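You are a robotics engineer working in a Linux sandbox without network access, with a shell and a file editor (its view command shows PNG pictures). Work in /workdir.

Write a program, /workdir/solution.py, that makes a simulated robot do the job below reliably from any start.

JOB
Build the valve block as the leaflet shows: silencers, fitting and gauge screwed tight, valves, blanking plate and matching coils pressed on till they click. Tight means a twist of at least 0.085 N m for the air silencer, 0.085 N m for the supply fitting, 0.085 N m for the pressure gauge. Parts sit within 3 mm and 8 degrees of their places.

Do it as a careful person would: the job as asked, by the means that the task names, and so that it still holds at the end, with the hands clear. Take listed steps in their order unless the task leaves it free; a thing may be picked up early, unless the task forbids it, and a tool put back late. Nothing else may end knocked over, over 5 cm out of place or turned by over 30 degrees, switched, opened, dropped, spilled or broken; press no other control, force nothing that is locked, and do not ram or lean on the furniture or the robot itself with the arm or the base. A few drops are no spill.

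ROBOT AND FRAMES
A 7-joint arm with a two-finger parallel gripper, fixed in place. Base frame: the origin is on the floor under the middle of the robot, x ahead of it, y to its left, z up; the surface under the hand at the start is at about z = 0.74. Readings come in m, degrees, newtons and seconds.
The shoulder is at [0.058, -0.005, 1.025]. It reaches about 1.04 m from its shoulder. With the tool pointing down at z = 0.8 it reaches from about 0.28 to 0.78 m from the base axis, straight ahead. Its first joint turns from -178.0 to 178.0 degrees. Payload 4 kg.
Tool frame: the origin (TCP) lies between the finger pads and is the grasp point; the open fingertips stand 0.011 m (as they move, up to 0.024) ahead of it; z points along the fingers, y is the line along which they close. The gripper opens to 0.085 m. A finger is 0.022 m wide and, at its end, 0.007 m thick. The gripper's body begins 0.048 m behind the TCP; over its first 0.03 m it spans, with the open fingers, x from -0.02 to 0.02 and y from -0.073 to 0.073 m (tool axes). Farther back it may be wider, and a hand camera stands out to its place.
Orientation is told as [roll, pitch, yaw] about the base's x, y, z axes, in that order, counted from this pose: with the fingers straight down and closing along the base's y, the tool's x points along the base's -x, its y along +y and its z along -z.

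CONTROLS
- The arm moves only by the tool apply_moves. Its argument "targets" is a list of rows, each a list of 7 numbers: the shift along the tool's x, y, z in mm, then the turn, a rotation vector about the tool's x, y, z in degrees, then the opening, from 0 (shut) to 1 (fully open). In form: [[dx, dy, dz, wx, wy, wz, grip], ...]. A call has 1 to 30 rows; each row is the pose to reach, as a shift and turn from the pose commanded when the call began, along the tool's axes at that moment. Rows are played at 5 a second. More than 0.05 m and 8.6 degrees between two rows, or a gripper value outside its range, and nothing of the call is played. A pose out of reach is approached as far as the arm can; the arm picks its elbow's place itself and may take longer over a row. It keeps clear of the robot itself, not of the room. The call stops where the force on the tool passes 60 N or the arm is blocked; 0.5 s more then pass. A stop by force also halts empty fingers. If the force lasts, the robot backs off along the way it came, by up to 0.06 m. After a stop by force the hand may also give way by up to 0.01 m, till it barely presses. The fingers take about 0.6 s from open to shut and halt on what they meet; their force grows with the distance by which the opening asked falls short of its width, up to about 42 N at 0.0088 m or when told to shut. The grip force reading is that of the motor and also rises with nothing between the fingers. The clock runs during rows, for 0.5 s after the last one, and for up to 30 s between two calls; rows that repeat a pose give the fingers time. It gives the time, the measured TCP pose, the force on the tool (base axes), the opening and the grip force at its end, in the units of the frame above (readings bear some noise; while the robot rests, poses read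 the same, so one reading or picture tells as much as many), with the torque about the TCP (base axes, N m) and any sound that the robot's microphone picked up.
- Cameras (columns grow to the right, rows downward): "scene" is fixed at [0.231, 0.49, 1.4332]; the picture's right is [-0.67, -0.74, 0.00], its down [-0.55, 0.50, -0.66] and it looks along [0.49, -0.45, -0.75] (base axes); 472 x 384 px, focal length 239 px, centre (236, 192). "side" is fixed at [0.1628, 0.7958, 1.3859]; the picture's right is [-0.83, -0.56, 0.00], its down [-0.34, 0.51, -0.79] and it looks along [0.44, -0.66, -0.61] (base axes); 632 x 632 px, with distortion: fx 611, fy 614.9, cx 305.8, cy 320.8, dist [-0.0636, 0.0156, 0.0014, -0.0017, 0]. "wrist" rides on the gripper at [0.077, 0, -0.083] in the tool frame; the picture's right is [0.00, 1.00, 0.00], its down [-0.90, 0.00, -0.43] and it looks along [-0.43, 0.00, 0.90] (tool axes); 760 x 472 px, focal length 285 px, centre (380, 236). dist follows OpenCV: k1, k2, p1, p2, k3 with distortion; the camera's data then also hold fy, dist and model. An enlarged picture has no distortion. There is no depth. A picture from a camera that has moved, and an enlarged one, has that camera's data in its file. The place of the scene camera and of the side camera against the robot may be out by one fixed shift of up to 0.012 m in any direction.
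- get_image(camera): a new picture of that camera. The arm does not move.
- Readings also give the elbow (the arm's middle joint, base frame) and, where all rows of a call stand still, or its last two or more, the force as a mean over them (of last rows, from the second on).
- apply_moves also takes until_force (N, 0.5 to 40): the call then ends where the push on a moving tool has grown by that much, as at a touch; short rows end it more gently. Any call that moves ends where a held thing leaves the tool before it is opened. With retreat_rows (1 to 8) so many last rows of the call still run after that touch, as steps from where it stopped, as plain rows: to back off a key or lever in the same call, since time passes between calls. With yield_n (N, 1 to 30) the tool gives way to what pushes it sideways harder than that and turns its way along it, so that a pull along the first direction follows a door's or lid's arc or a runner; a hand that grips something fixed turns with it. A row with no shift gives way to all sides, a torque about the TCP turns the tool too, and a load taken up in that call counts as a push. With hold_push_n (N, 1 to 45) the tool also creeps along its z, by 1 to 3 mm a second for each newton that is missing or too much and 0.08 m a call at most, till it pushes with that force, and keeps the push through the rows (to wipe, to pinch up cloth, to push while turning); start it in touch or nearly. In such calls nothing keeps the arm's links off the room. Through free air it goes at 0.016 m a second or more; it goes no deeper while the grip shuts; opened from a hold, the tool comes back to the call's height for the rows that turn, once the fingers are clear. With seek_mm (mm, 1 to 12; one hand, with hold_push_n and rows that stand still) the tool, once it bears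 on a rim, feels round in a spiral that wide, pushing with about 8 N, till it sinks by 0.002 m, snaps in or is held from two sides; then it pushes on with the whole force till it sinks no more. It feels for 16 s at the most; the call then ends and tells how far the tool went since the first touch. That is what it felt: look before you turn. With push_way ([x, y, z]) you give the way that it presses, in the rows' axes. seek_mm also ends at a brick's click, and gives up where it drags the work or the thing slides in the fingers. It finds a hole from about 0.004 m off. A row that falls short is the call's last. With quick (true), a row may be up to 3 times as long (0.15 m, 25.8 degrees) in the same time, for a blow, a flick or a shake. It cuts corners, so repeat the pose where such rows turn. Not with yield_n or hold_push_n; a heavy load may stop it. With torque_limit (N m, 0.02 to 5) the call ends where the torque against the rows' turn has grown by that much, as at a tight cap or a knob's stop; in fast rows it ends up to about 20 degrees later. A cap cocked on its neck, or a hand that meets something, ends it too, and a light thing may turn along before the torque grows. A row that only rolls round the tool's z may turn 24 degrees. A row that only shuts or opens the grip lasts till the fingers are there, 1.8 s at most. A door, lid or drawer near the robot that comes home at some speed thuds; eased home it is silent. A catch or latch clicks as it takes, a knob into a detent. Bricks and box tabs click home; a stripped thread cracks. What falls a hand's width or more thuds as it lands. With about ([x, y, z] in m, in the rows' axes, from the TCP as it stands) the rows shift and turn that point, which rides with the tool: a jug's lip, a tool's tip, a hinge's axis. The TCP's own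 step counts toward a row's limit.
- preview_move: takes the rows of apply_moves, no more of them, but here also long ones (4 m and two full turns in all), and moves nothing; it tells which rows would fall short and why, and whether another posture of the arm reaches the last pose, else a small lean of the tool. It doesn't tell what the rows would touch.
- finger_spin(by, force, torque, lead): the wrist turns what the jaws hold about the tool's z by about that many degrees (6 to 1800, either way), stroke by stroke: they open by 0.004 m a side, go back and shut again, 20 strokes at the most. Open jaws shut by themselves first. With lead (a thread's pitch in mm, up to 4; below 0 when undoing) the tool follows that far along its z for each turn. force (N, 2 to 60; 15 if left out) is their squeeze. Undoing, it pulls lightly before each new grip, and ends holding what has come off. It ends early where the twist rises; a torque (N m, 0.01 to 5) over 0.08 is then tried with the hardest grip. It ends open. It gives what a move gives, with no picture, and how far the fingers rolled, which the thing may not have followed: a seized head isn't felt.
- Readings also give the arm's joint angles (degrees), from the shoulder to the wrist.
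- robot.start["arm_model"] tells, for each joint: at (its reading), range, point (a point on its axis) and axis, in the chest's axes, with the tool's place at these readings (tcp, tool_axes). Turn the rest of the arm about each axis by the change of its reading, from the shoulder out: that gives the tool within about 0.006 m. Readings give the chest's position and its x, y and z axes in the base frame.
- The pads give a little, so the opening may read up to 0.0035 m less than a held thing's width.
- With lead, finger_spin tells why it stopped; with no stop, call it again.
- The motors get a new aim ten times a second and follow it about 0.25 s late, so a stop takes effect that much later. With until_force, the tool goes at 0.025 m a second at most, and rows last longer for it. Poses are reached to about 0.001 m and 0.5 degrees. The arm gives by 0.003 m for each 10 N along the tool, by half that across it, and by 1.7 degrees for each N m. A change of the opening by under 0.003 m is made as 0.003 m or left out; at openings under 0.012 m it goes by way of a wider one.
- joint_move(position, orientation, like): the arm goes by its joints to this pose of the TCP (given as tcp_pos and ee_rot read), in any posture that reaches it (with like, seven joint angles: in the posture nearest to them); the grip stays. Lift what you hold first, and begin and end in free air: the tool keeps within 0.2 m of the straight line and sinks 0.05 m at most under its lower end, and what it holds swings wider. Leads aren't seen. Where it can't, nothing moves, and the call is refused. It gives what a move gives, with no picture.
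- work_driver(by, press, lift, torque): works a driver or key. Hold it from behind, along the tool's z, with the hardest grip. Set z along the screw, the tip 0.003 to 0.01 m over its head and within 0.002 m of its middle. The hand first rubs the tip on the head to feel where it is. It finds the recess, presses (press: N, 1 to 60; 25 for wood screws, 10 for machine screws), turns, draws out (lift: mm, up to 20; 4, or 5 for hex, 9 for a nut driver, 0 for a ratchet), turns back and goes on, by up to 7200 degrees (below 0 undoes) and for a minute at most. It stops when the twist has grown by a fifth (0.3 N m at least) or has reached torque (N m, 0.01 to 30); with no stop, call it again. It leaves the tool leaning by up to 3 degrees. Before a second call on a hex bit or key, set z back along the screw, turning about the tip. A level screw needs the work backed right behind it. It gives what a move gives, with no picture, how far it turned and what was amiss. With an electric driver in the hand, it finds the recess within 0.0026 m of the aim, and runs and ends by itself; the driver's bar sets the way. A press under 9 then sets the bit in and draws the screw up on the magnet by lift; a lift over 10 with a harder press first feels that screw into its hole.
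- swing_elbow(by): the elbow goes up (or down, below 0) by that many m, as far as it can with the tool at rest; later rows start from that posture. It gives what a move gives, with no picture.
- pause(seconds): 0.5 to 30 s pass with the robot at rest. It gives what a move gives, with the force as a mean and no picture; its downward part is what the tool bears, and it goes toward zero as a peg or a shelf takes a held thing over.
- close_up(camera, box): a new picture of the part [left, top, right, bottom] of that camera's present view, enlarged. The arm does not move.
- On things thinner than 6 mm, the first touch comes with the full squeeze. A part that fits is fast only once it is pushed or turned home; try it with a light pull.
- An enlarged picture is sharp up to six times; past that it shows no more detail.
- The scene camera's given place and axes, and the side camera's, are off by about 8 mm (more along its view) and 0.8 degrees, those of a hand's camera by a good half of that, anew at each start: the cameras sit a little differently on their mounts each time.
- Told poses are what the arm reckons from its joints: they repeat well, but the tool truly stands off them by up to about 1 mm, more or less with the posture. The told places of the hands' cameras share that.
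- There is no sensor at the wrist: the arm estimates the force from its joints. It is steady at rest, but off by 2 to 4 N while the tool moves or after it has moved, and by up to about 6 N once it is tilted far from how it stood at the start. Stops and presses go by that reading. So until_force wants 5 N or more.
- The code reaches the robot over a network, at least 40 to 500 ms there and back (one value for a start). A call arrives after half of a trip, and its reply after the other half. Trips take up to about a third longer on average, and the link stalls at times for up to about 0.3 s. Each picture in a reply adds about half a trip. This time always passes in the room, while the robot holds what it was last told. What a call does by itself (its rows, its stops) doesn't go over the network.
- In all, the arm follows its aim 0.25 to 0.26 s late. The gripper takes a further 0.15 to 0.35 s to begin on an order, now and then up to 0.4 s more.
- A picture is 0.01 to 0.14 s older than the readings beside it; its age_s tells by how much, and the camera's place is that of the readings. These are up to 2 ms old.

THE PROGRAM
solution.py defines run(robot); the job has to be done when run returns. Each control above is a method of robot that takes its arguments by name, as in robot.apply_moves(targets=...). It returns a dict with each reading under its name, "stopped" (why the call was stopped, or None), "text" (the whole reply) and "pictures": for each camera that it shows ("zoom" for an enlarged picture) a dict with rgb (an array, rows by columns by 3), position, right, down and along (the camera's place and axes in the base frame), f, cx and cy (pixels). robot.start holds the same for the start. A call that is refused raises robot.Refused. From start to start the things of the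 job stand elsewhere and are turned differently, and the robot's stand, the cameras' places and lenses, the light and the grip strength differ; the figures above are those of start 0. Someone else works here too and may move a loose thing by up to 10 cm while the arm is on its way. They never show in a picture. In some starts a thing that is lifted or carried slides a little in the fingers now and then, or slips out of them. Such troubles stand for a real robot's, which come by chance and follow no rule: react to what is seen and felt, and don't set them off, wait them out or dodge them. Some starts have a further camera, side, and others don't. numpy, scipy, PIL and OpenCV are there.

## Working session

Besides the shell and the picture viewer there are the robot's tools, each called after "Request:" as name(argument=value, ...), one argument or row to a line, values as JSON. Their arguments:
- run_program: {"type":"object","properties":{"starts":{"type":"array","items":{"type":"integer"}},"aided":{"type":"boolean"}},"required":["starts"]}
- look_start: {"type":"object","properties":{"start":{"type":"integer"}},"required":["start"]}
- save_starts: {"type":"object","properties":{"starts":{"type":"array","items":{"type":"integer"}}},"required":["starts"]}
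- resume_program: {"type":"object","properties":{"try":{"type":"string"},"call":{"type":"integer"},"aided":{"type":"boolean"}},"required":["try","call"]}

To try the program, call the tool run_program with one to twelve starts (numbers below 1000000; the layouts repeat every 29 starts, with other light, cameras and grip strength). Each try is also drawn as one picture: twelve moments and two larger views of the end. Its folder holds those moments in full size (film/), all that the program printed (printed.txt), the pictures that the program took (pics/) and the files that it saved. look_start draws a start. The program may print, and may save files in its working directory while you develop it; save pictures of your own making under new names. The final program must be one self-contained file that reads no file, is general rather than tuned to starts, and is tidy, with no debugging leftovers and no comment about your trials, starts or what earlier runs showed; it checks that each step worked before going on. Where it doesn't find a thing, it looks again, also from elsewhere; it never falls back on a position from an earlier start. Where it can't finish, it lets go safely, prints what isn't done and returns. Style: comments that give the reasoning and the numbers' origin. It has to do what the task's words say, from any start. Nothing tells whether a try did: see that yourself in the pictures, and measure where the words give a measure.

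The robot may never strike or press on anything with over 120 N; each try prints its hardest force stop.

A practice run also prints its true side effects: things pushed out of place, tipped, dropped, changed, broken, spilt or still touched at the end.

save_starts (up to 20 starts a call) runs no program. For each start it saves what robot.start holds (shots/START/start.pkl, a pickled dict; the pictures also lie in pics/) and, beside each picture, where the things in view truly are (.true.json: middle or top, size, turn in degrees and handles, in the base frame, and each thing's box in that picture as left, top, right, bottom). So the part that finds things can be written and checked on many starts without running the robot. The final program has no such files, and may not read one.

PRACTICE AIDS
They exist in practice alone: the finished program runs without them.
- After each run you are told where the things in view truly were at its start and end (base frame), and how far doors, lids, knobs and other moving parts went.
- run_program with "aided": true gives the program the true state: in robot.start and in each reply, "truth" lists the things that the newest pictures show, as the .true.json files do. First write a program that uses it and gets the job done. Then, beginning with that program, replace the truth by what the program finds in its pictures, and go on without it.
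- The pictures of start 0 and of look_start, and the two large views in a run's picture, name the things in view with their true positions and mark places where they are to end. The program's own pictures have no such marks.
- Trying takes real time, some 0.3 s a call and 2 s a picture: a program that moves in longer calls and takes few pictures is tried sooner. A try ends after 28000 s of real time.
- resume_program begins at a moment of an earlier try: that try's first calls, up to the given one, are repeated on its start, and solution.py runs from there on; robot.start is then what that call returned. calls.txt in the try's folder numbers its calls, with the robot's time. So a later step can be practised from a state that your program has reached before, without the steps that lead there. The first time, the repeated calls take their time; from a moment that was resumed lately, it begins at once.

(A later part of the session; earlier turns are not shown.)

```bash
cd /workdir && cat src/40_fit.py src/50_find.py
```

```text
# ---------------------------------------------------------------- fitting shapes to pictures

def leeway(across, height, tilt, yaw):
    """How far a pose may be off (mm and degrees), in the form that `fit` takes."""
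    return np.array([across * MM, across * MM, height * MM, tilt * DEG, tilt * DEG, yaw * DEG])


FLAT = leeway(20, 0.2, 0.05, 10)        # a block that lies on the bench
LOOSE = leeway(20, 8, 15, 20)           # a part that may lean on something


class Guess:
    """A thing's pose, in the base frame or, for a held part, in the tool frame."""

    def __init__(self, name, T, sigma, in_hand=False):
        self.name, self.shape = name, SHAPES[World.kind(name)]
        self.T, self.sigma, self.in_hand = T, sigma, in_hand
        self.moved = np.zeros(6)
        self.support = 0.0      # the share of its outline that lies on edges in the pictures
        self.score = 0.0
        self.seen = 0.0         # the share of its outline that is in sight

    def placed(self, view):
        return view.tool @ self.T if self.in_hand else self.T

    def step(self, by):
        middle, R = carry(self.T, self.shape.middle), turn(by[3:], 1)
        self.T = pose(R, middle + by[:3] - R @ middle) @ self.T
        self.moved = self.moved + by


def visible_edges(shape, T, eye):
    """Points on the edges that face the eye, with their outward normals across the line of sight."""
    eye = carry(inverse(T), eye)
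    points, tangents, a, b = np.split(shape.edges, 4, axis=1)
    rays = unit(points - eye)
    front_a, front_b = (a * rays).sum(1) < 0, (b * rays).sum(1) < 0
    outline = front_a != front_b
    keep = np.flatnonzero(outline | (front_a & front_b & (shape.is_rim | ((a * b).sum(1) < 0.75))))
    normals = unit(np.cross(rays[keep], tangents[keep]))
    normals *= np.sign((normals * (a + b)[keep]).sum(1, keepdims=True) + 1e-9)
    beside = points[keep] + 0.3 * MM * (normals - rays[keep])
    free = np.ones(len(keep), bool)
    for i, solid in enumerate(shape.solids):
        free &= ~solid.hides(eye, beside) | (shape.owner[keep] == i)
    keep, normals = keep[free], normals[free]
    corner = (a + b)[keep]
    points = points[keep] + shape.rounding[keep] * (np.where(outline[keep, None], normals, unit(corner)) - corner)
    return carry(T, points), normals @ T[:3, :3].T, outline[keep], shape.owner[keep]


def match_edges(guess, view, reach):
    """Look for each visible edge point's edge in the picture, up to `reach` to either side.

    Gives the points, their normals, the offsets found, weights, and counts of outline points
    (all, in sight, on an edge).
    """
    shape, T = guess.shape, guess.placed(view)
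    points, normals, outline, owner = visible_edges(shape, T, view.eye)
    pixel = np.linalg.norm(carry(T, shape.middle) - view.eye) / view.f
    reach = max(reach, 2.5 * pixel)
    marked = outline | (owner >= len(shape.solids))
    free = ~view.hidden(np.vstack([points + s * normals for s in (-min(reach, 2 * MM), min(reach, 2 * MM))]),
                        [guess.name]).reshape(2, -1).any(0)
    total = marked.sum()
    if free.sum() < 8:
        return None
    points, normals, outline, owner, marked = (a[free] for a in (points, normals, outline, owner, marked))
    steps = np.linspace(-reach, reach, 2 * min(12, round(2 * reach / pixel)) + 1)
    lines = view.project(points[:, None] + steps[:, None] * normals[:, None])
    along = unit(lines[:, -1] - lines[:, 0])[:, None, ::-1] * [1, -1]
    profile = sum(view.sample(view.tones(), lines + k * along) for k in (-1.5, 0, 1.5)) / 3
    contrast = np.linalg.norm(profile[:, 2:] - profile[:, :-2], axis=2)
    merit = contrast * np.exp(-0.7 * (steps[1:-1] / reach) ** 2)
    for i, solid in enumerate(shape.solids):
        rows = outline & (owner == i)
        if solid.paint in ("blue", "red", "gold", "black") and rows.any():
            # On the outline the paint has to end; this keeps highlights and shadows from catching the fit.
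            paint = np.pad(view.sample(view.paints()[solid.paint], lines[rows]), ((0, 0), (2, 2)), "edge")
            merit[rows] *= 0.25 + np.maximum(0, paint[:, :-6] - paint[:, 6:])
    best, rows = np.clip(merit.argmax(1), 1, merit.shape[1] - 2), np.arange(len(points))
    before, at, after = (contrast[rows, best + k] for k in (-1, 0, 1))
    offsets = steps[1 + best] + (steps[1] - steps[0]) * np.clip((after - before) / (2 * np.maximum(2 * at - before - after, 1e-6)), -1, 1)
    strength = np.clip((at - 0.008) / 0.02, 0, 1)       # the grain alone gives about 0.008
    on_edge = (strength * (np.abs(offsets) < max(0.6 * MM, pixel)))[marked].sum()
    # Neighbouring points share their errors, so each counts as if it were ten times less sure.
    weights = strength * np.where(marked, 1, 0.4) / (10 * max(0.2 * MM, 0.5 * pixel) ** 2)
    return points, normals, offsets, weights, reach, np.array([total, marked.sum(), on_edge])


def fit(guesses, views, reaches=(4, 3, 2, 1.2, 0.8), camera=None):
    """Move the guesses until their edges lie on those in the pictures (Gauss-Newton, reaches in mm).

    With `camera`, its seat on the hand is fitted too; the task puts that within about 5 mm and
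    half a degree of the told one.
    """
    size = 6 * len(guesses) + 6
    sigma = np.concatenate([g.sigma for g in guesses] + [leeway(5, 5, 0.5, 0.5) if camera else np.full(6, 1e-9)])
    for reach in reaches:
        rows = []
        for k, guess in enumerate(guesses):
            counts = np.full(3, 1e-9)
            for view in views:
                found = match_edges(guess, view, reach * MM)
                if found:
                    points, normals, offsets, weights, used, count = found
                    counts += count
                    frame = view.tool[:3, :3] if guess.in_hand else np.eye(3)
                    lever = points - carry(guess.placed(view), guess.shape.middle)
                    J = np.zeros((len(points), size))
                    J[:, 6 * k:6 * k + 6] = np.c_[normals @ frame, np.cross(lever, normals) @ frame]
                    J[:, -6:] = -np.c_[normals @ view.T[:3, :3], np.cross(points - view.eye, normals) @ view.T[:3, :3]]
                    rows.append(np.c_[J, offsets, weights, np.full(len(J), used / 3)])
            guess.seen, guess.support = float(counts[1] / max(counts[0], 1)), float(counts[2] / max(counts[1], 1))
        if not rows:
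            return
        rows = np.vstack(rows)
        J, (offsets, weights, scale) = rows[:, :size] * sigma, rows[:, size:].T
        seat = np.r_[camera.fix[:3, 3], rotvec(camera.fix[:3, :3])] if camera else np.zeros(6)
        moved = np.concatenate([g.moved for g in guesses] + [seat]) / sigma
        x = np.zeros(size)
        for widen in (2, 1.4, 1, 1):
            w = weights / (1 + ((offsets - J @ x) / (scale * widen)) ** 2) ** 2
            x = np.linalg.solve((J.T * w) @ J + np.eye(size), (J.T * w) @ offsets - moved)
        x *= sigma
        for k, guess in enumerate(guesses):
            guess.step(x[6 * k:6 * k + 6])
        if camera:
            camera.fix = camera.fix @ pose(turn(x[-3:], 1), x[-6:-3])


def ways_round(name, T):
    """T, and the turn about the part's axis that is most easily mistaken for it.

    Only the stem tells a valve's ends apart, and a hexagon may show a flat or a corner.
    """
    angle = {"valve": 180, "silencer": 30, "fitting": 30}.get(family(name))
    return [T] + ([T @ flat_pose(0, 0, 0, angle * DEG)] if angle else [])


def best_fit(name, starts, sigma, views, in_hand=False, reaches=(4, 3, 2, 1.2, 0.8, 0.6)):
    """The guess with the most support among fits from several starting poses."""
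    guesses = [Guess(name, T, sigma, in_hand) for start in starts for T in ways_round(name, start)]
    for guess in guesses:
        fit([guess], views, reaches)
    return max(guesses, key=lambda g: g.support)


# ---------------------------------------------------------------- finding things

def grid(middle, half, cell, z):
    """Points of a level square; rows run along y and columns along x."""
    steps = np.arange(-round(half / cell), round(half / cell) + 1) * cell
    xs, ys = np.meshgrid(middle[0] + steps, middle[1] + steps)
    return np.dstack([xs, ys, np.full_like(xs, z)])


def find_block(name, views, middle=(0.5, 0.2), half=0.8, cell=3 * MM, within=None):
    """Guesses for a flat block, best first, by the edges of its top face and its holes.

    The pictures are laid onto the plane of that face, where its edges, and only they, fall
    together.  Edge directions are doubled so that it does not matter which side is the brighter.
    """
    shape = SHAPES[name]
    top = shape.corners[:, 2].max()
    plane = grid(middle, half, cell, BENCH_Z + top)
    field, count = 0, 0
    for view in views:
        pixels = view.project(plane)
        soften = max(0.3, 0.4 * cell * view.f / (view.eye[2] - BENCH_Z))
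        flat = view.sample(cv2.GaussianBlur(view.tones(), (0, 0), soften), pixels)
        clear = cv2.erode(view.sample(view.clear(), pixels), np.ones((5, 5)))
        slope = cv2.Sobel(flat, -1, 1, 0) + 1j * cv2.Sobel(flat, -1, 0, 1)
        doubled = (slope ** 2).sum(2)
        field, count = field + clear * doubled / (np.abs(doubled) + 0.03), count + clear
    field = field / np.maximum(count, 1) * (within(plane) if within else 1)
    field = cv2.GaussianBlur(np.dstack([field.real, field.imag]).astype(np.float32), (0, 0), 0.8)
    on_top = (np.abs(shape.edges[:, 2] - top) < 1e-6)
    points, tangents = shape.edges[on_top, :3], shape.edges[on_top, 3:6]
    weights = np.where(shape.is_rim[on_top], 0.4, 1)
    reach, found = math.ceil(shape.radius / cell), []
    for yaw in np.arange(0, 2 * math.pi if name == "manifold" else math.pi, 1.5 * cell / shape.radius):
        R = turn(Z, yaw)
        columns, rows = (np.round(points @ R[:2].T / cell).astype(int) + reach).T
        doubled = -(tangents @ R[:2].T @ [1, 1j]) ** 2 * weights / weights.sum()
        template = np.zeros((2 * reach + 1, 2 * reach + 1, 2), np.float32)
        np.add.at(template, (rows, columns), np.c_[doubled.real, doubled.imag])
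        _, score, _, (column, row) = cv2.minMaxLoc(cv2.matchTemplate(field, template, cv2.TM_CCORR))
        found.append((score, flat_pose(*plane[row + reach, column + reach, :2], BENCH_Z, yaw)))
    return [(score, Guess(name, T, FLAT)) for score, T in distinct(found, 3)]


def distinct(found, count, distance=0.012, angle=25 * DEG):
    """The best few of (score, pose) that differ from one another."""
    kept = []
    for score, T in sorted(found, key=lambda f: -f[0]):
        if len(kept) < count and all(d > distance or a > angle for d, a in (gap(T, other) for _, other in kept)):
            kept.append((score, T))
    return kept


def find_leaflet(bench, views):
    """The leaflet stands somewhere about the middle of the bench, facing the front."""
    guesses = [Guess("leaflet", bench @ flat_pose(x, y, 0, 0), leeway(30, 0.2, 0.05, 3))
               for x in np.arange(-0.15, 0.16, 0.025) for y in np.arange(0, 0.11, 0.02)]
    for guess in guesses:
        fit([guess], views, (15, 10, 6, 3))
    return max(guesses, key=lambda g: g.support * g.seen)


def attitudes(kind):
    """The ways a part can rest, as rotations before its turn about the vertical, likeliest first."""
    if kind == "silencer":
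        return [turn(X, a * DEG) for a in (94, 0, 180)]
    if kind == "fitting":
        return [turn(X, a * DEG) for a in (90, 0, 180)]
    if kind == "gauge":
        return [turn(X, a * DEG) for a in (90, 66, 0, 180)]
    if kind == "plate":
        return [turn(Y, a * DEG) for a in (0, 90, 180, 45)]
    if kind.endswith("coil"):
        return [turn(X, a * DEG) for a in (0, 90, 180)]
    return [turn(Y, a * DEG) for a in (90, -90, 0, 55, -55, 112, -112)] + [turn(X, a * DEG) for a in (90, -90)]


def evidence(view, plane, paints, name):
    """For each paint and point of the plane: +1 where the picture shows it, -1 where not, 0 if unknown.

    Nothing is known behind the hand, the leaflet and the other parts.  Bare metal cannot be told
    on the grey and white blocks, and beyond the bench's edge only blue and red can.
    """
    world, pixels = view.camera.world, view.project(plane)
    known, off_blocks, on_bench = view.clear(), np.ones_like(view.clear()), np.zeros_like(view.clear())
    cv2.fillConvexPoly(on_bench, view.outline(carry(world.bench, SHAPES["bench"].corners * [0.995, 0.99, 1])), 1, shift=4)
    for other, T in world.poses.items():
        for solid in world.shape(other).solids if other != name else ():
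            grown = solid.corners + 0.05 * world.shape(other).radius * np.sign(solid.corners - solid.corners.mean(0))
            cv2.fillConvexPoly(off_blocks if other in BLOCKS else known, view.outline(carry(T, grown)), 0, shift=4)
    known, off_blocks, on_bench = (view.sample(mask, pixels) for mask in (known, off_blocks, on_bench))
    maps = []
    for paint in paints:
        seen = view.sample(view.paints()[paint], pixels)
        if paint == "chrome":       # it may also mirror the bench or something dark
            seen = seen + 0.25 * view.sample(view.paints()["bench"], pixels) + 0.6 * view.sample(view.paints()["black"], pixels)
        maps.append((2 * seen - 1) * known * (off_blocks if paint == "chrome" else 1) * (1 if paint in ("blue", "red") else on_bench))
    return np.dstack(maps).astype(np.float32), known


def stencil(shape, T, eye, paints, cell):
    """How the part looks from the eye, laid onto the bench round the foot of its middle.

    One layer for each paint; the first also has a negative border, where that paint has to end.
    Small pieces weigh more than their area, since stem and pegs tell which way round a part is.
    """
    reach = math.ceil(1.4 * shape.radius / cell) + 2
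    labels = np.zeros((2 * reach + 1, 2 * reach + 1), np.uint8)

    def onto_bench(points):
        return (eye + (points - eye) * (BENCH_Z - eye[2]) / (points[..., 2:] - eye[2]))[..., :2]

    origin, local_z = onto_bench(carry(T, shape.middle)), carry(inverse(T), eye)[2]
    table = np.zeros((len(shape.solids) + 1, len(paints)), np.float32)
    # The solids are stacked along the part's z, so the one nearest to the eye in z covers the others.
    for k in np.argsort([-max(0, s.corners[:, 2].min() - local_z, local_z - s.corners[:, 2].max()) for s in shape.solids]):
        solid = shape.solids[k]
        corners = ((onto_bench(carry(T, solid.corners)) - origin) / cell + reach) * 16
        cv2.fillConvexPoly(labels, cv2.convexHull(corners.astype(np.int32)), int(k) + 1, shift=4, lineType=4)
        table[k + 1, paints.index(solid.paint)] = (shape.solids[0].hull.area / solid.hull.area) ** 0.4
    layers, border = table[labels], 2 * round(3 * MM / cell) + 1
    layers[..., 0] -= (cv2.dilate(labels, np.ones((border, border))) > 0) & (labels == 0)
    return layers / np.abs(layers).sum()


def paints_of(shape):
    return list(dict.fromkeys(solid.paint for solid in shape.solids))


def likely_spots(name, views, middle, half):
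    """Places on the bench where the part's main paint shows near sharp edges (shadows have none)."""
    shape, world, cell = SHAPES[World.kind(name)], views[0].camera.world, 2 * MM
    plane = grid(middle, half, cell, BENCH_Z + 15 * MM)
    paints, total, weight = paints_of(shape), 0, 0
    for view in views:
        maps, known = evidence(view, plane, paints, name)
        shown = np.maximum(maps[..., 0], 0)
        if name == "fitting":       # its black collar shows on any ground
            shown = shown + 2 * np.maximum(maps[..., 1], 0)
        edges = view.sample(view.sharp(), view.project(plane)) * cv2.erode(known * (np.abs(maps).max(2) > 0.05), np.ones((3, 3)))
        total, weight = total + shown * np.minimum(1, 8 * cv2.GaussianBlur(edges, (0, 0), 3)), weight + known
    score = cv2.GaussianBlur(total / np.maximum(weight, 1) * world.on_bench(plane), (0, 0), 0.3 * shape.radius / cell)
    spots, least = [], max(0.04, 0.3 * score.max())
    while score.max() > least and len(spots) < 6:
        at = cv2.minMaxLoc(score)[3]
        spots.append(plane[at[1], at[0]])
        cv2.circle(score, at, int((shape.radius + 8 * MM) / cell), 0, -1)
    return spots


def match_part(name, views, spot):
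    """(score, pose) for each way the part may rest near the spot, by its paints in all the pictures."""
    kind = World.kind(name)
    shape = SHAPES[kind]
    paints, cell, slack = paints_of(shape), shape.radius / 20, 14
    lifts, laid = np.arange(0, 37, 4) * MM, []
    for view in views:
        if view.shows(view.project(spot)):
            # The picture is laid onto the bench round the spot; a part that lies higher shows farther out.
            drift = (spot - view.eye)[:2] / (view.eye[2] - spot[2])
            reach = 31 + slack + math.ceil(np.abs(drift).max() * 0.05 / cell)
            maps, known = evidence(view, grid(spot[:2] + drift * (spot[2] - BENCH_Z), reach * cell, cell, BENCH_Z), paints, name)
            laid.append((known[reach - 25:reach + 26, reach - 25:reach + 26].mean(), view, maps, drift))
    chosen = []
    for share, view, maps, drift in sorted(laid, key=lambda entry: -entry[0]):      # the fullest picture from each place
        if share > 0.25 and all(np.linalg.norm(view.eye - other.eye) > 0.02 for other, _, _ in chosen):
            chosen.append((view, maps, drift))
    found = []
    for rank, attitude in enumerate(attitudes(kind) if chosen else ()):
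        is_round = abs(attitude[2, 2]) > 0.99 and shape.radius < 0.04
        for yaw in [0] if is_round else np.arange(0, 180 if kind == "plate" and rank % 2 == 0 else 360, 15) * DEG:
            R = turn(Z, yaw) @ attitude
            resting = BENCH_Z - ((shape.corners - shape.middle) @ R[2]).min()
            T = pose(R, np.r_[spot[:2], resting] - R @ shape.middle)
            scores = np.zeros((len(lifts), 2 * slack + 1, 2 * slack + 1)) - 1.5 * lifts[:, None, None]
            for view, maps, drift in chosen:
                fits = cv2.matchTemplate(maps, stencil(shape, T, view.eye, paints, cell), cv2.TM_CCORR)
                for k, lift in enumerate(lifts):
                    centre = (len(fits) - 1) / 2 + drift * (resting + lift - spot[2]) / cell
                    scores[k] += cv2.getRectSubPix(fits, scores.shape[1:], tuple(centre)) / len(chosen)
            k, row, column = np.unravel_index(scores.argmax(), scores.shape)
            found.append((scores.max() - 0.01 * rank, shifted(T, [(column - slack) * cell, (row - slack) * cell, lifts[k]])))
    return found


def paint_score(guess, views):
    """How well the part's paints agree with the pictures, from -1 to 1."""
    paints, cell, scores = paints_of(guess.shape), 0.8 * MM, [(0, 0)]
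    for view in views:
        T = guess.placed(view)
        layers = stencil(guess.shape, T, view.eye, paints, cell)
        foot = view.on_plane(view.project(carry(T, guess.shape.middle)), BENCH_Z)[0]
        maps, known = evidence(view, grid(foot, len(layers) // 2 * cell, cell, BENCH_Z), paints, guess.name)
        scores.append(((layers * maps).sum(), (np.abs(layers).sum(2) * known).sum()))
    total, weight = np.sum(scores, axis=0)
    return float(total / max(weight, 0.7))


def rate(guess, views, reaches=(5, 4, 3, 2, 1.2, 0.8)):
    """Fit the guess to the pictures that show it and score it; 1 would be a perfect match."""
    views = [v for v in views if v.shows(v.project(carry(guess.placed(v), guess.shape.middle)))]
    fit([guess], views, reaches)
    trust = 0.25 if guess.name == "fitting" else 0.5        # chrome shows whatever it mirrors
    guess.score = trust * paint_score(guess, views) + (1 - trust) * guess.support
    return guess


def find_part(name, views, middle, half, expected=None):
    """Guesses for a part within `half` of `middle`, best first; `expected` is a pose worth trying."""
    found = [distinct(match_part(name, views, spot), 5) for spot in likely_spots(name, views, middle, half)]
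    found = distinct([way for ways in found for way in ways if way[0] > max(0.05, ways[0][0] - 0.15)], 12)
    starts = [T for rough, T in found if rough > found[0][0] - 0.3] + ([] if expected is None else [expected])
    guesses = [rate(Guess(name, T, LOOSE), views) for T in starts]
    if guesses:
        best = max(guesses, key=lambda g: g.score)
        guesses += [rate(Guess(name, T, LOOSE), views) for T in ways_round(name, best.T)[1:]]
    guesses.sort(key=lambda g: -g.score)
    log(name, [(round(g.score, 2), round(g.support, 2), carry(g.T, g.shape.middle).round(3).tolist(), round(math.degrees(math.acos(g.T[2, 2])))) for g in guesses][:VERBOSE])  # DEV
    return guesses
```

```bash
cd /workdir && cat src/60_scene.py src/70_plan.py
```

```text
# ---------------------------------------------------------------- keeping the world up to date

# In the order in which they are searched for: what is found no longer confuses the smaller ones.
PARTS = ("blue valve", "red valve", "yellow valve", "plate", "gauge", "blue coil", "red coil", "yellow coil",
         "silencer 1", "silencer 2", "fitting")


LIKELY, SURE = 0.55, 0.68       # scores: true matches give 0.6 to 0.95, stray ones stay under 0.5


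class Scene:
    """Finds the things on the bench with the wrist camera and writes them into the world."""

    def __init__(self, camera):
        self.camera, self.arm, self.world = camera, camera.arm, camera.world

    def survey(self):
        """Find the bench and what is on it, and the camera's true seat."""
        # Until the bench is known, keep above anything that may stand on it.
        self.world.fences = [(box("black", (-2000, 2000), (-2000, 2000), (0, 270)), flat_pose(0, 0, BENCH_Z, 0))]
        wide = []
        for azimuths in ((-20, 15, 50), (75, 0, -50)):
            for azimuth in np.radians(azimuths):
                out = np.array([math.cos(azimuth), math.sin(azimuth), 0])
                T = self.camera.stance(0.72 * out + BENCH_Z * Z, 0.45 * out + 1.33 * Z, azimuth)
                self.arm.travel(T, self.arm.posture(T)[1])
                wide.append(self.camera.take())
            score, bench = find_block("bench", wide, half=1.3, cell=8 * MM)[0]
            if score > 0.4:     # the bench gives 0.5 to 0.6, anything else under 0.35
                break
        else:
            raise Trouble("the bench was not found")
        self.set_bench(bench, wide)
        blocks = [find_block(name, wide, bench.T[:2, 3], 0.65, within=self.world.on_bench)[0][1] for name in BLOCKS]
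        fit(blocks, wide, (10, 7, 5, 4))
        self.world.poses.update({g.name: g.T for g in blocks})
        self.world.poses["leaflet"] = find_leaflet(self.world.bench, wide).T
        views = self.scan()
        self.calibrate(blocks, wide + views)
        self.set_bench(bench, wide)
        self.world.poses["leaflet"] = find_leaflet(self.world.bench, wide).T
        self.set_fences()
        self.search(views)

    def set_fences(self):
        """The partition stands right behind the bench, the packing table with its tall things at its right end."""
        self.world.fences = [(box("black", (-1500, 1500), (250, 400), (0, 1500)), self.world.bench),
                             (box("black", (600, 1500), (-450, 400), (0, 90)), self.world.bench),
                             (box("black", (620, 1500), (50, 400), (0, 280)), self.world.bench)]

    def set_bench(self, bench, views):
        fit([bench], views, (15, 10, 6, 4))
        faces_robot = bench.T[:2, 1] @ bench.T[:2, 3] > 0
        self.world.bench = bench.T if faces_robot else bench.T @ flat_pose(0, 0, 0, math.pi)
        front = carry(self.world.bench, [(x, y, 0) for x in np.arange(-0.5, 0.5, 0.01) for y in np.arange(-0.23, 0, 0.01)])
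        colours = np.vstack([v.sample(v.rgb, v.project(front[~v.hidden(front)])[None])[0] for v in views
                             if not v.hidden(front).all()]) + 1.0
        self.camera.bench_colour = np.median(colours / colours[:, 1:2], axis=0)

    def scan(self):
        """Pictures of the whole bench, each spot from two places a quarter of a metre apart."""
        bench, views = self.world.bench, []
        rear = math.atan2(bench[1, 1], bench[0, 1])
        spots = np.array(list(itertools.product(np.arange(-0.55, 0.56, 0.025), np.arange(-0.25, 0.26, 0.025), [0.01])))
        spots = spots[np.linalg.norm(carry(bench, spots)[:, :2], axis=1) < 1.05]        # farther ones are out of reach
        for x in np.linspace(0.52, -0.52, 5):
            sight = bench[:3, :3] @ unit(np.array([-0.4 * x, 0.2, -1]))
            try:
                self.camera.look_at(carry(bench, (0.8 * x, -0.06, 0)), 0.5, sight, headings=rear + np.radians([0, -25, 25]))
            except Trouble:
                continue
            views += self.camera.cover(carry(bench, spots[np.abs(spots[:, 0] - x) < 0.29]))
        return views

    def calibrate(self, blocks, views):
        """Fit the camera's seat to the three blocks, seen with the hand turned many ways."""
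        manifold = blocks[0]
        sights = []
        for heading in np.radians([-100, 0, 100]) + math.atan2(manifold.T[1, 3], manifold.T[0, 3]):
            try:
                sights.append(self.camera.look_at(self.world.middle("manifold"), 0.4, unlike=sights, headings=[heading]))
                views.append(self.camera.take_of(carry(manifold.T, manifold.shape.corners)))
            except Trouble:
                pass
        fit(blocks, views, (12, 8, 6, 4, 3, 2), self.camera)
        # Only the holes tell the manifold's two ends apart.
        ways = [Guess("manifold", manifold.T @ flat_pose(0, 0, 0, yaw), FLAT) for yaw in (0, math.pi)]
        for way in ways:
            fit([way], views, (2, 1.2, 0.8))
        blocks[0] = max(ways, key=lambda g: g.support)
        fit(blocks, views, (2, 1.2, 0.8, 0.8), self.camera)
        log("calibrated", np.r_[self.camera.fix[:3, 3] / MM, rotvec(self.camera.fix[:3, :3]) / DEG].round(2), [round(g.support, 2) for g in ways + blocks])  # DEV
        self.world.poses.update({g.name: g.T for g in blocks})

    def search(self, views):
        """Find all loose parts afresh in these pictures; the doubtful ones get a close look."""
        names = [name for name in PARTS if name not in self.world.fitted and name != self.arm.held]
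        for name in names:
            self.world.poses.pop(name, None)
        for look_closely in (False, True):
            for name in names:
                if name not in self.world.poses:
                    guesses = find_part(name, views, self.world.bench[:2, 3], 0.6)
                    if guesses and guesses[0].score > SURE:
                        self.world.poses[name] = settled(guesses[0], views).T
                    elif look_closely:
                        self.confirm_any(name, guesses)

    def views_of(self, spot, half, count=2, ignore=(), distance=0.3):
        """Enlarged pictures of a spot from directions that differ by some 35 degrees."""
        sights, views = [], []
        for _ in range(count):
            sights.append(self.camera.look_at(spot, distance, ignore=ignore, unlike=sights))
            views.append(self.camera.take_of(spot + half * np.array([X, -X, Y, -Y])))
        return views

    def confirm(self, name, T, reach=0.025):
        """Look closely at where a part is thought to be.  Tells whether it is there, and notes its pose."""
        shape = self.world.shape(name)
        spot = carry(T, shape.middle)
        views = self.views_of(spot, shape.radius + reach, ignore=[name], distance=0.3 + reach)
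        guesses = find_part(name, views, spot, reach, T)
        if guesses[0].score > LIKELY:
            self.world.poses[name] = settled(guesses[0], views).T
        return guesses[0].score > LIKELY

    def confirm_any(self, name, guesses):
        return any(self.confirm(name, T) for _, T in distinct([(g.score, g.T) for g in guesses], 4, 0.04, math.pi))

    def locate(self, name):
        """Look closely at a part; where it is not in its place, look round that and then everywhere."""
        world = self.world
        if name in world.poses:
            if self.confirm(name, world.poses[name]):
                return
            spot, reach = world.middle(name), 0.15      # things are moved by up to 10 cm
            guesses = find_part(name, self.views_of(spot, reach + 0.03, ignore=[name], distance=0.45), spot, reach)
            if self.confirm_any(name, [g for g in guesses if g.score > 0.4]):
                return
        self.search(self.scan())
        if name not in world.poses or not self.confirm(name, world.poses[name]):
            raise Trouble(f"the {name} was not found")

    def locate_block(self, name):
        """Find a block again that is not where it was."""
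        name = name if name in BLOCKS else "manifold"
        spot, was = self.world.middle(name), self.world.poses[name]
        views = self.views_of(spot, SHAPES[name].radius + 0.1, ignore=[name, *self.world.fitted], distance=0.5)
        guesses = [Guess(name, was, FLAT)] + [g for _, g in find_block(name, views, spot, SHAPES[name].radius + 0.13)]
        for guess in guesses:
            fit([guess], views, (8, 6, 4, 3, 2, 1.2, 0.8))
        best = max(guesses, key=lambda g: g.support)
        log("block found again", name, [round(g.support, 2) for g in guesses], gap(best.T, was))  # DEV
        if best.support < 0.5:
            raise Trouble(f"the {name} was not found")
        self.world.move_block(name, best.T)

    def sits_right(self, name, block, seat, views):
        """Whether the pictures show the part at `seat` (in the block's frame), to 2 mm and 5 degrees."""
        base = Guess(block, self.world.poses[block], leeway(1.5, 0.3, 0.05, 0.4))
        fit([base], views, (3, 2, 1.2, 0.8))
        goal = base.T @ seat
        is_round = family(name) not in ("valve", "plate")
        part = best_fit(name, [goal], leeway(0.7, 4, 3, 20 if is_round else 3), views)
        off, askew = gap(same_roll(part.T, goal) if is_round else part.T, goal)
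        log("sits", name, len(views), round(base.support, 2), round(base.seen, 2), (base.moved / ([MM] * 3 + [DEG] * 3)).round(1), round(part.support, 2), round(part.seen, 2), ((part.T - goal)[:3, 3] / MM).round(1), round(askew / DEG, 1))  # DEV
        return part.support > 0.5 and off < 2 * MM and askew < 5 * DEG


def settled(guess, views):
    """A part that is within a few degrees and mm of resting plainly on the bench is taken to do so."""
    R, shape = guess.T[:3, :3], guess.shape
    kind = World.kind(guess.name)
    for attitude in attitudes(kind)[:3]:
        up = attitude[2]
        if shape.radius < 0.04:     # a round part rests the same however it is rolled
            up = np.r_[unit(R[2, :2]) * np.hypot(*up[:2]), up[2]]
        if angle_between(R[2], up) < 5 * DEG:
            level = R @ turn(unit(np.cross(up, R[2])), angle_between(up, R[2]))
            middle = carry(guess.T, shape.middle)
            height = BENCH_Z - ((shape.corners - shape.middle) @ attitude[2]).min()
            if abs(middle[2] - height) < 3.5 * MM:
                resting = Guess(guess.name, pose(level, np.r_[middle[:2], height] - level @ shape.middle), leeway(20, 0.2, 0.3, 20))
                if rate(resting, views, (2, 1.2, 0.8)).score > guess.score - 0.12:
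                    return resting
    return guess


# ---------------------------------------------------------------- planning grasps and places

# Round parts: width, and how far up the part the pads' middle bears, from above and from the side (mm).
ROUND_GRIPS = {"silencer": (16, 32, 16, 32), "fitting": (18, 23, 20, 26), "gauge": (40, 46, 40, 42), "coil": (25, 17, 25, 17)}
STEEP = -0.49       # the fingers are never held flatter than 30 degrees: the hand would meet the bench


def travel_in(name, block):
    """How far a part goes into what takes it; `block` None is the bench."""
    return 0 if block is None else 27 * MM if family(name) == "coil" else SHANK


class Grasp:
    """The tool's pose in a part's frame, with the part's width there."""

    def __init__(self, tool, width, cost=0.0):
        self.tool, self.width, self.cost = tool, width, cost
        self.opening = min(OPEN, width + 12 * MM)

    @classmethod
    def by_tips(cls, tips, approach, closing, width, cost):
        """From the place of the fingertips' middle and the width, both in mm."""
        axes = np.c_[np.cross(closing, approach), closing, approach]
        return cls(pose(axes, tips * MM - approach * fingertip(width * MM)), width * MM, cost)


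def grasps(name, T, leans):
    """The ways to take a part that lies at T: for each direction a list of grasps, deepest first.

    A lean is the angle between the fingers and the part's axis; 0 takes it from its top.
    """
    R, kind = T[:3, :3], family(name)
    if kind in ROUND_GRIPS:
        top_width, from_above, side_width, from_side = ROUND_GRIPS[kind]
        if abs(R[2, 2]) > 0.95:
            ways = [(turn(Z, a * DEG) @ Y, top_width, 0, 0) for a in range(0, 180, 30 if kind != "fitting" else 60)]
        else:       # only the gauge is thick enough for one finger to lie lower than the other
            ways = [(turn(Z, a * DEG) @ unit(np.cross(Z, R[2])), side_width, 0, 0.03 * abs(a))
                    for a in ((0, -20, 20) if kind == "gauge" else (0,))]
    else:
        from_above = from_side = 27 if kind == "valve" else 22
        ways = [(X, 20, 0, 0), (X, 20, -7, 0.1), (X, 20, 7, 0.1), (Y, 76, 0, 0.3)]
    for (closing, width, y, cost), lean, sign, flip in itertools.product(ways, leans, (1, -1), (1, -1)):
        approach, axial = turn(closing, sign * lean * DEG) @ -Z, lean in (0, 180)
        if approach @ R[2] < STEEP and not (axial and sign < 0) and (lean == 0 or y == 0):
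            tips = (from_side if lean else from_above) - 10 * math.cos(lean * DEG)
            if lean <= 60 and kind != "coil":       # the 22 mm wide tips have to clear the holder
                tips = max(tips, 12 + 11 * math.sin(lean * DEG))
            deeper = approach if axial else unit(approach * [1, 1, 0])
            yield [Grasp.by_tips(y * Y + tips * Z + depth * deeper, approach, flip * closing, width, cost + 0.04 * rank)
                   for rank, depth in enumerate((0, -2, -4) if axial else (6, 3, 1, -0.5, -2, -3))]
    if 90 in leans and (abs(R[2, 2]) < 0.3 if kind in ROUND_GRIPS else abs(R[2, 0]) > 0.8):
        # A lying part can also be taken by its top and bottom, a valve or plate between its pegs.
        low, high = {"valve": (8, 38), "plate": (8, 24)}.get(kind) or (0, SHAPES[World.kind(name)].corners[:, 2].max() / MM)
        down = -unit(R[2] * ([1, 1, 0] if kind in ROUND_GRIPS else X))
        for slant, flip in itertools.product((0, -20, 20, -35, 35, -50, 50), (1, -1)):
            approach = turn(Z, slant * DEG) @ down
            yield [Grasp.by_tips(Z * (low + high) / 2 + down * depth, approach, flip * Z, high - low, 0.8 + 0.1 * (6 - depth))
                   for depth in (6, 4, 2, 0)]


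def resting_ways(name, R):
    """(cost, rotation) for the steady ways to rest on the bench that a part at R can be tilted to."""
    kind = family(name)
    if kind in ("valve", "plate"):
        return [(0, turn(Y, a * DEG)) for a in (90, -90)]
    rolls = np.arange(0, 360, 30) * DEG if abs(R[2, 2]) > 0.95 else [math.pi / 2 - math.atan2(R[2, 1], R[2, 0])]
    lying = [attitudes(World.kind(name))[kind == "coil"] @ turn(Z, roll) for roll in rolls[::3]]
    if kind == "coil":      # on its side it may roll away
        return [(0, np.eye(3))] + [(3, way) for way in lying if R[2, 2] < 0.5]
    return [(0, way) for way in lying]


class Move:
    """One pick and place, with the postures for both."""

    def __init__(self, cost, name, grasp, pick, place, destination, block):
        self.cost, self.name, self.grasp, self.pick, self.place = cost, name, grasp, pick, place
        self.destination, self.block = destination, block       # `block` is what takes the part; None is the bench


class Planner:
    BACK = 45 * MM      # the straight way in and out along the fingers
    HOVER = 12 * MM     # a held part stops this far above what is to take it
    ROOM = 2 * MM       # the least gap round the hand: the arm's 1 mm and as much for the pictures

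    def __init__(self, arm):
        self.arm, self.world = arm, arm.world

    def room(self, name, tool, grasp):
        """The least gap round the fingers, shut, open and on their way in, and the opening for that.

        They open by 6 mm a side, or by 3.5 mm where it is tight.  The bench only has to be cleared.
        """
        world, options = self.world, [(0, grasp.opening)]
        if world.hand_room(tool, grasp.width, list(world.poses)) > self.ROOM:
            shut = world.hand_room(tool, grasp.width, [name], 0.008, floor=False)
            for opening in (grasp.opening, grasp.width + 7 * MM):
                room = shut
                for back in (0, 0.012, 0.028, self.BACK):
                    if room > self.ROOM:
                        room = min(room, world.hand_room(shifted(tool, -back * tool[:3, 2]), opening, [name], 0.008, floor=False))
                options.append((min(room, (opening - grasp.width) / 2 + 2 * MM), opening))
                if room > 5 * MM:
                    break
        return max(options)

    def stand(self, name, T, depths, near=None):
        """(cost, grasps, posture) for holding the part at T by the deepest grasp that has room, or None."""
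        if not self.arm.kin.postures(T @ depths[0].tool, self.arm.q):
            return None
        for k, grasp in enumerate(depths):
            tool = T @ grasp.tool
            room = self.room(name, tool, grasp)[0]
            if room > self.ROOM:
                found = self.arm.posture(tool, [shifted(tool, 0.01 * Z)], near)
                return found and (0.5 * found[0] + 100 * (0.008 - room) + 2 * (1 + tool[2, 2]) ** 2, depths[k:], found[1])
        return None

    def picks(self, name, leans):
        """(cost, grasps, posture) for each way to take the part from where it is, best first."""
        T, shape, found = self.world.poses[name], self.world.shape(name), []
        for depths in grasps(name, T, leans):
            hand = Hand.at(depths[0].opening)
            if (shape.distance(carry(depths[0].tool, hand.points)) - hand.radii).min() > self.ROOM:
                found.append(self.stand(name, T, depths))
        return sorted(filter(None, found), key=lambda f: f[0] + f[1][0].cost)

    def vacant(self, name, T, ignore):
        """Whether the part has room at T and on its way down there."""
        skin = carry(T, self.world.shape(name).skin)
        return self.world.room(np.vstack([skin, skin + 0.02 * Z]), 0, [name, *ignore], floor=False) > self.ROOM

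    def best(self, name, picks, destinations, block, check=None):
        """The cheapest move to one of the (cost, pose) destinations from which `check` gives a way on, or None."""
        pairs, best, checked = [], None, {}
        for (pick_cost, depths, pick), (place_cost, T) in itertools.product(picks[:40], destinations):
            tool = T @ depths[0].tool
            rough = self.arm.kin.postures(tool, pick) if tool[2, 2] < STEEP else []
            if rough:
                cost = pick_cost + place_cost
                pairs.append((cost + depths[0].cost + 0.5 * rough[0][0] + 2 * (1 + tool[2, 2]) ** 2, cost, depths, pick, T))
        for least, cost, depths, pick, T in sorted(pairs, key=lambda p: p[0])[:300]:
            if best and least > best.cost - 0.1:
                break
            stand = self.stand(name, T, depths, pick) if checked.get(id(T), True) else None
            if stand and (best is None or cost + stand[0] + stand[1][0].cost < best.cost):
                checked[id(T)] = checked.get(id(T)) or not check or bool(self.supposing(name, T, check))
                if checked[id(T)]:
                    best = Move(cost + stand[0] + stand[1][0].cost, name, stand[1][0], pick, stand[2], T, block)
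        return best

    def supposing(self, name, T, step):
        """What `step` gives if the part lay at T, or, with None, were not there."""
        before = dict(self.world.poses)
        self.world.poses = {other: U for other, U in {**before, name: T}.items() if U is not None}
        try:
            return step()
        finally:
            self.world.poses = before

    @staticmethod
    def turned(name, T):
        """A place with all the turns about its axis that make no difference to the part."""
        step = {"valve": 360, "plate": 180}.get(family(name), 30)
        return [T @ flat_pose(0, 0, 0, a * DEG) for a in range(0, 360, step)]

    def to_goal(self, name, goal, block):
        """Straight from where the part is to its place, held from above."""
        picks = self.picks(name, [0]) if self.vacant(name, goal, [block]) else []
        return self.best(name, picks, [(0, T) for T in self.turned(name, goal)], block)

    def to_holder(self, name, then, picks=None):
        """Stand the part in its holder, so that the step `then` becomes possible."""
        if family(name) == "coil":
            return None
        block = "fitting holder" if family(name) in THREADED else "valve holder"
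        holes = SHAPES[block].holes[:, :3]
        picks, destinations = picks or self.picks(name, (0, 15, 30, 38, 45, 52, 60)), []
        for seat in (holes if family(name) in THREADED else (holes[::2] + holes[1::2]) / 2) if picks else ():
            for yaw in (0, math.pi) if family(name) == "valve" else (0,):
                T = self.world.poses[block] @ flat_pose(*(seat - SHANK * Z), yaw)
                onward = self.vacant(name, T, [block]) and self.supposing(name, T, then)
                if onward:
                    destinations += [(onward.cost, U) for U in self.turned(name, T)]
        return self.best(name, picks, destinations, block)

    def free_spots(self, name, count, avoid):
        """Roomy places on the bench, well in from its edge, at an easy reach and away from the point `avoid`."""
        world, spots = self.world, []
        for point in carry(world.bench, [(x, y, 0.012) for x in np.arange(-0.48, 0.49, 0.02) for y in np.arange(-0.2, 0.1, 0.02)]):
            out = np.linalg.norm((point - self.arm.kin.shoulder)[:2])
            room = world.room(point[None], 0, [name], 0.09, floor=False)
            edge = 0.25 + carry(inverse(world.bench), point)[1]
            if room > 0.6 * world.shape(name).radius + 0.012 and (avoid is None or np.linalg.norm(point - avoid) > 0.13):
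                spots.append((12 * (0.09 - room) + 6 * max(0, out - 0.58) + 6 * max(0, 0.09 - edge)
                              + 0.6 * np.linalg.norm(point - world.middle(name)), point))
        kept = []
        for cost, point in sorted(spots, key=lambda s: s[0]):
            if len(kept) < count and all(np.linalg.norm(point - other) > 0.07 for _, other in kept):
                kept.append((cost, point))
        return kept

    def to_bench(self, name, then=None, picks=None, avoid=None):
        """Lay the part down elsewhere, turned so that the step `then` becomes possible."""
        shape, R = self.world.shape(name), self.world.poses[name][:3, :3]
        picks, destinations = picks or self.picks(name, (0, 30, 45, 60, 75, 90, 105, 120, 135, 150, 180)), []
        spots = self.free_spots(name, 3, avoid) if picks else []
        for (way_cost, way), (cost, point), yaw in itertools.product(resting_ways(name, R), spots, np.arange(0, 360, 30) * DEG):
            height, turned = BENCH_Z - ((shape.corners - shape.middle) @ way[2]).min(), turn(Z, yaw) @ way
            T = pose(turned, np.r_[point[:2], height] - turned @ shape.middle)
            if self.vacant(name, T, []):
                onward = self.supposing(name, T, lambda: self.picks(name, (0, 45)))
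                destinations.append((way_cost + cost + (onward[0][0] if onward else 2), T))
        return self.best(name, picks, destinations, None, then)

    def next_move(self, name, goal, block):
        """The next move that brings a part nearer to its place.

        A part that lies on its side is taken with slanting fingers, stood in its holder and taken again
        from above.  Where there is no room for that, it is first laid down in the open; where it cannot
        be taken at all, a neighbour is moved away.
        """
        def direct():
            return self.to_goal(name, goal, block)

        def upright():
            return direct() or self.to_holder(name, direct)

        move = upright() or self.to_bench(name, upright)
        if move:
            return move
        world, ends = self.world, np.array([self.world.middle(name), goal[:3, 3]])
        loose = [other for other in PARTS if other in world.poses and other not in [name, *world.fitted]]
        for distance, other in sorted((np.linalg.norm(ends - world.middle(other), axis=1).min(), other) for other in loose):
            if distance < 0.15 and self.supposing(other, None, lambda: upright() or self.to_bench(name, upright)):
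                move = self.to_bench(other, avoid=ends[0])
                if move:
                    return move
        move = self.to_bench(name)
        if not move:
            raise Trouble(f"there is no room to take the {name}")
        return move

    def set_down(self):
        """A move that frees the hand of what it holds, with the hold as it is, or None."""
        arm, name = self.arm, self.arm.held
        picks = [(0, [Grasp(inverse(arm.hold), arm.held_width)], arm.q)]
        anywhere = Move(0, name, None, None, None, None, None)
        return self.supposing(name, arm.T @ arm.hold, lambda: self.to_holder(name, lambda: anywhere, picks)
                              or self.to_bench(name, None, picks))
```

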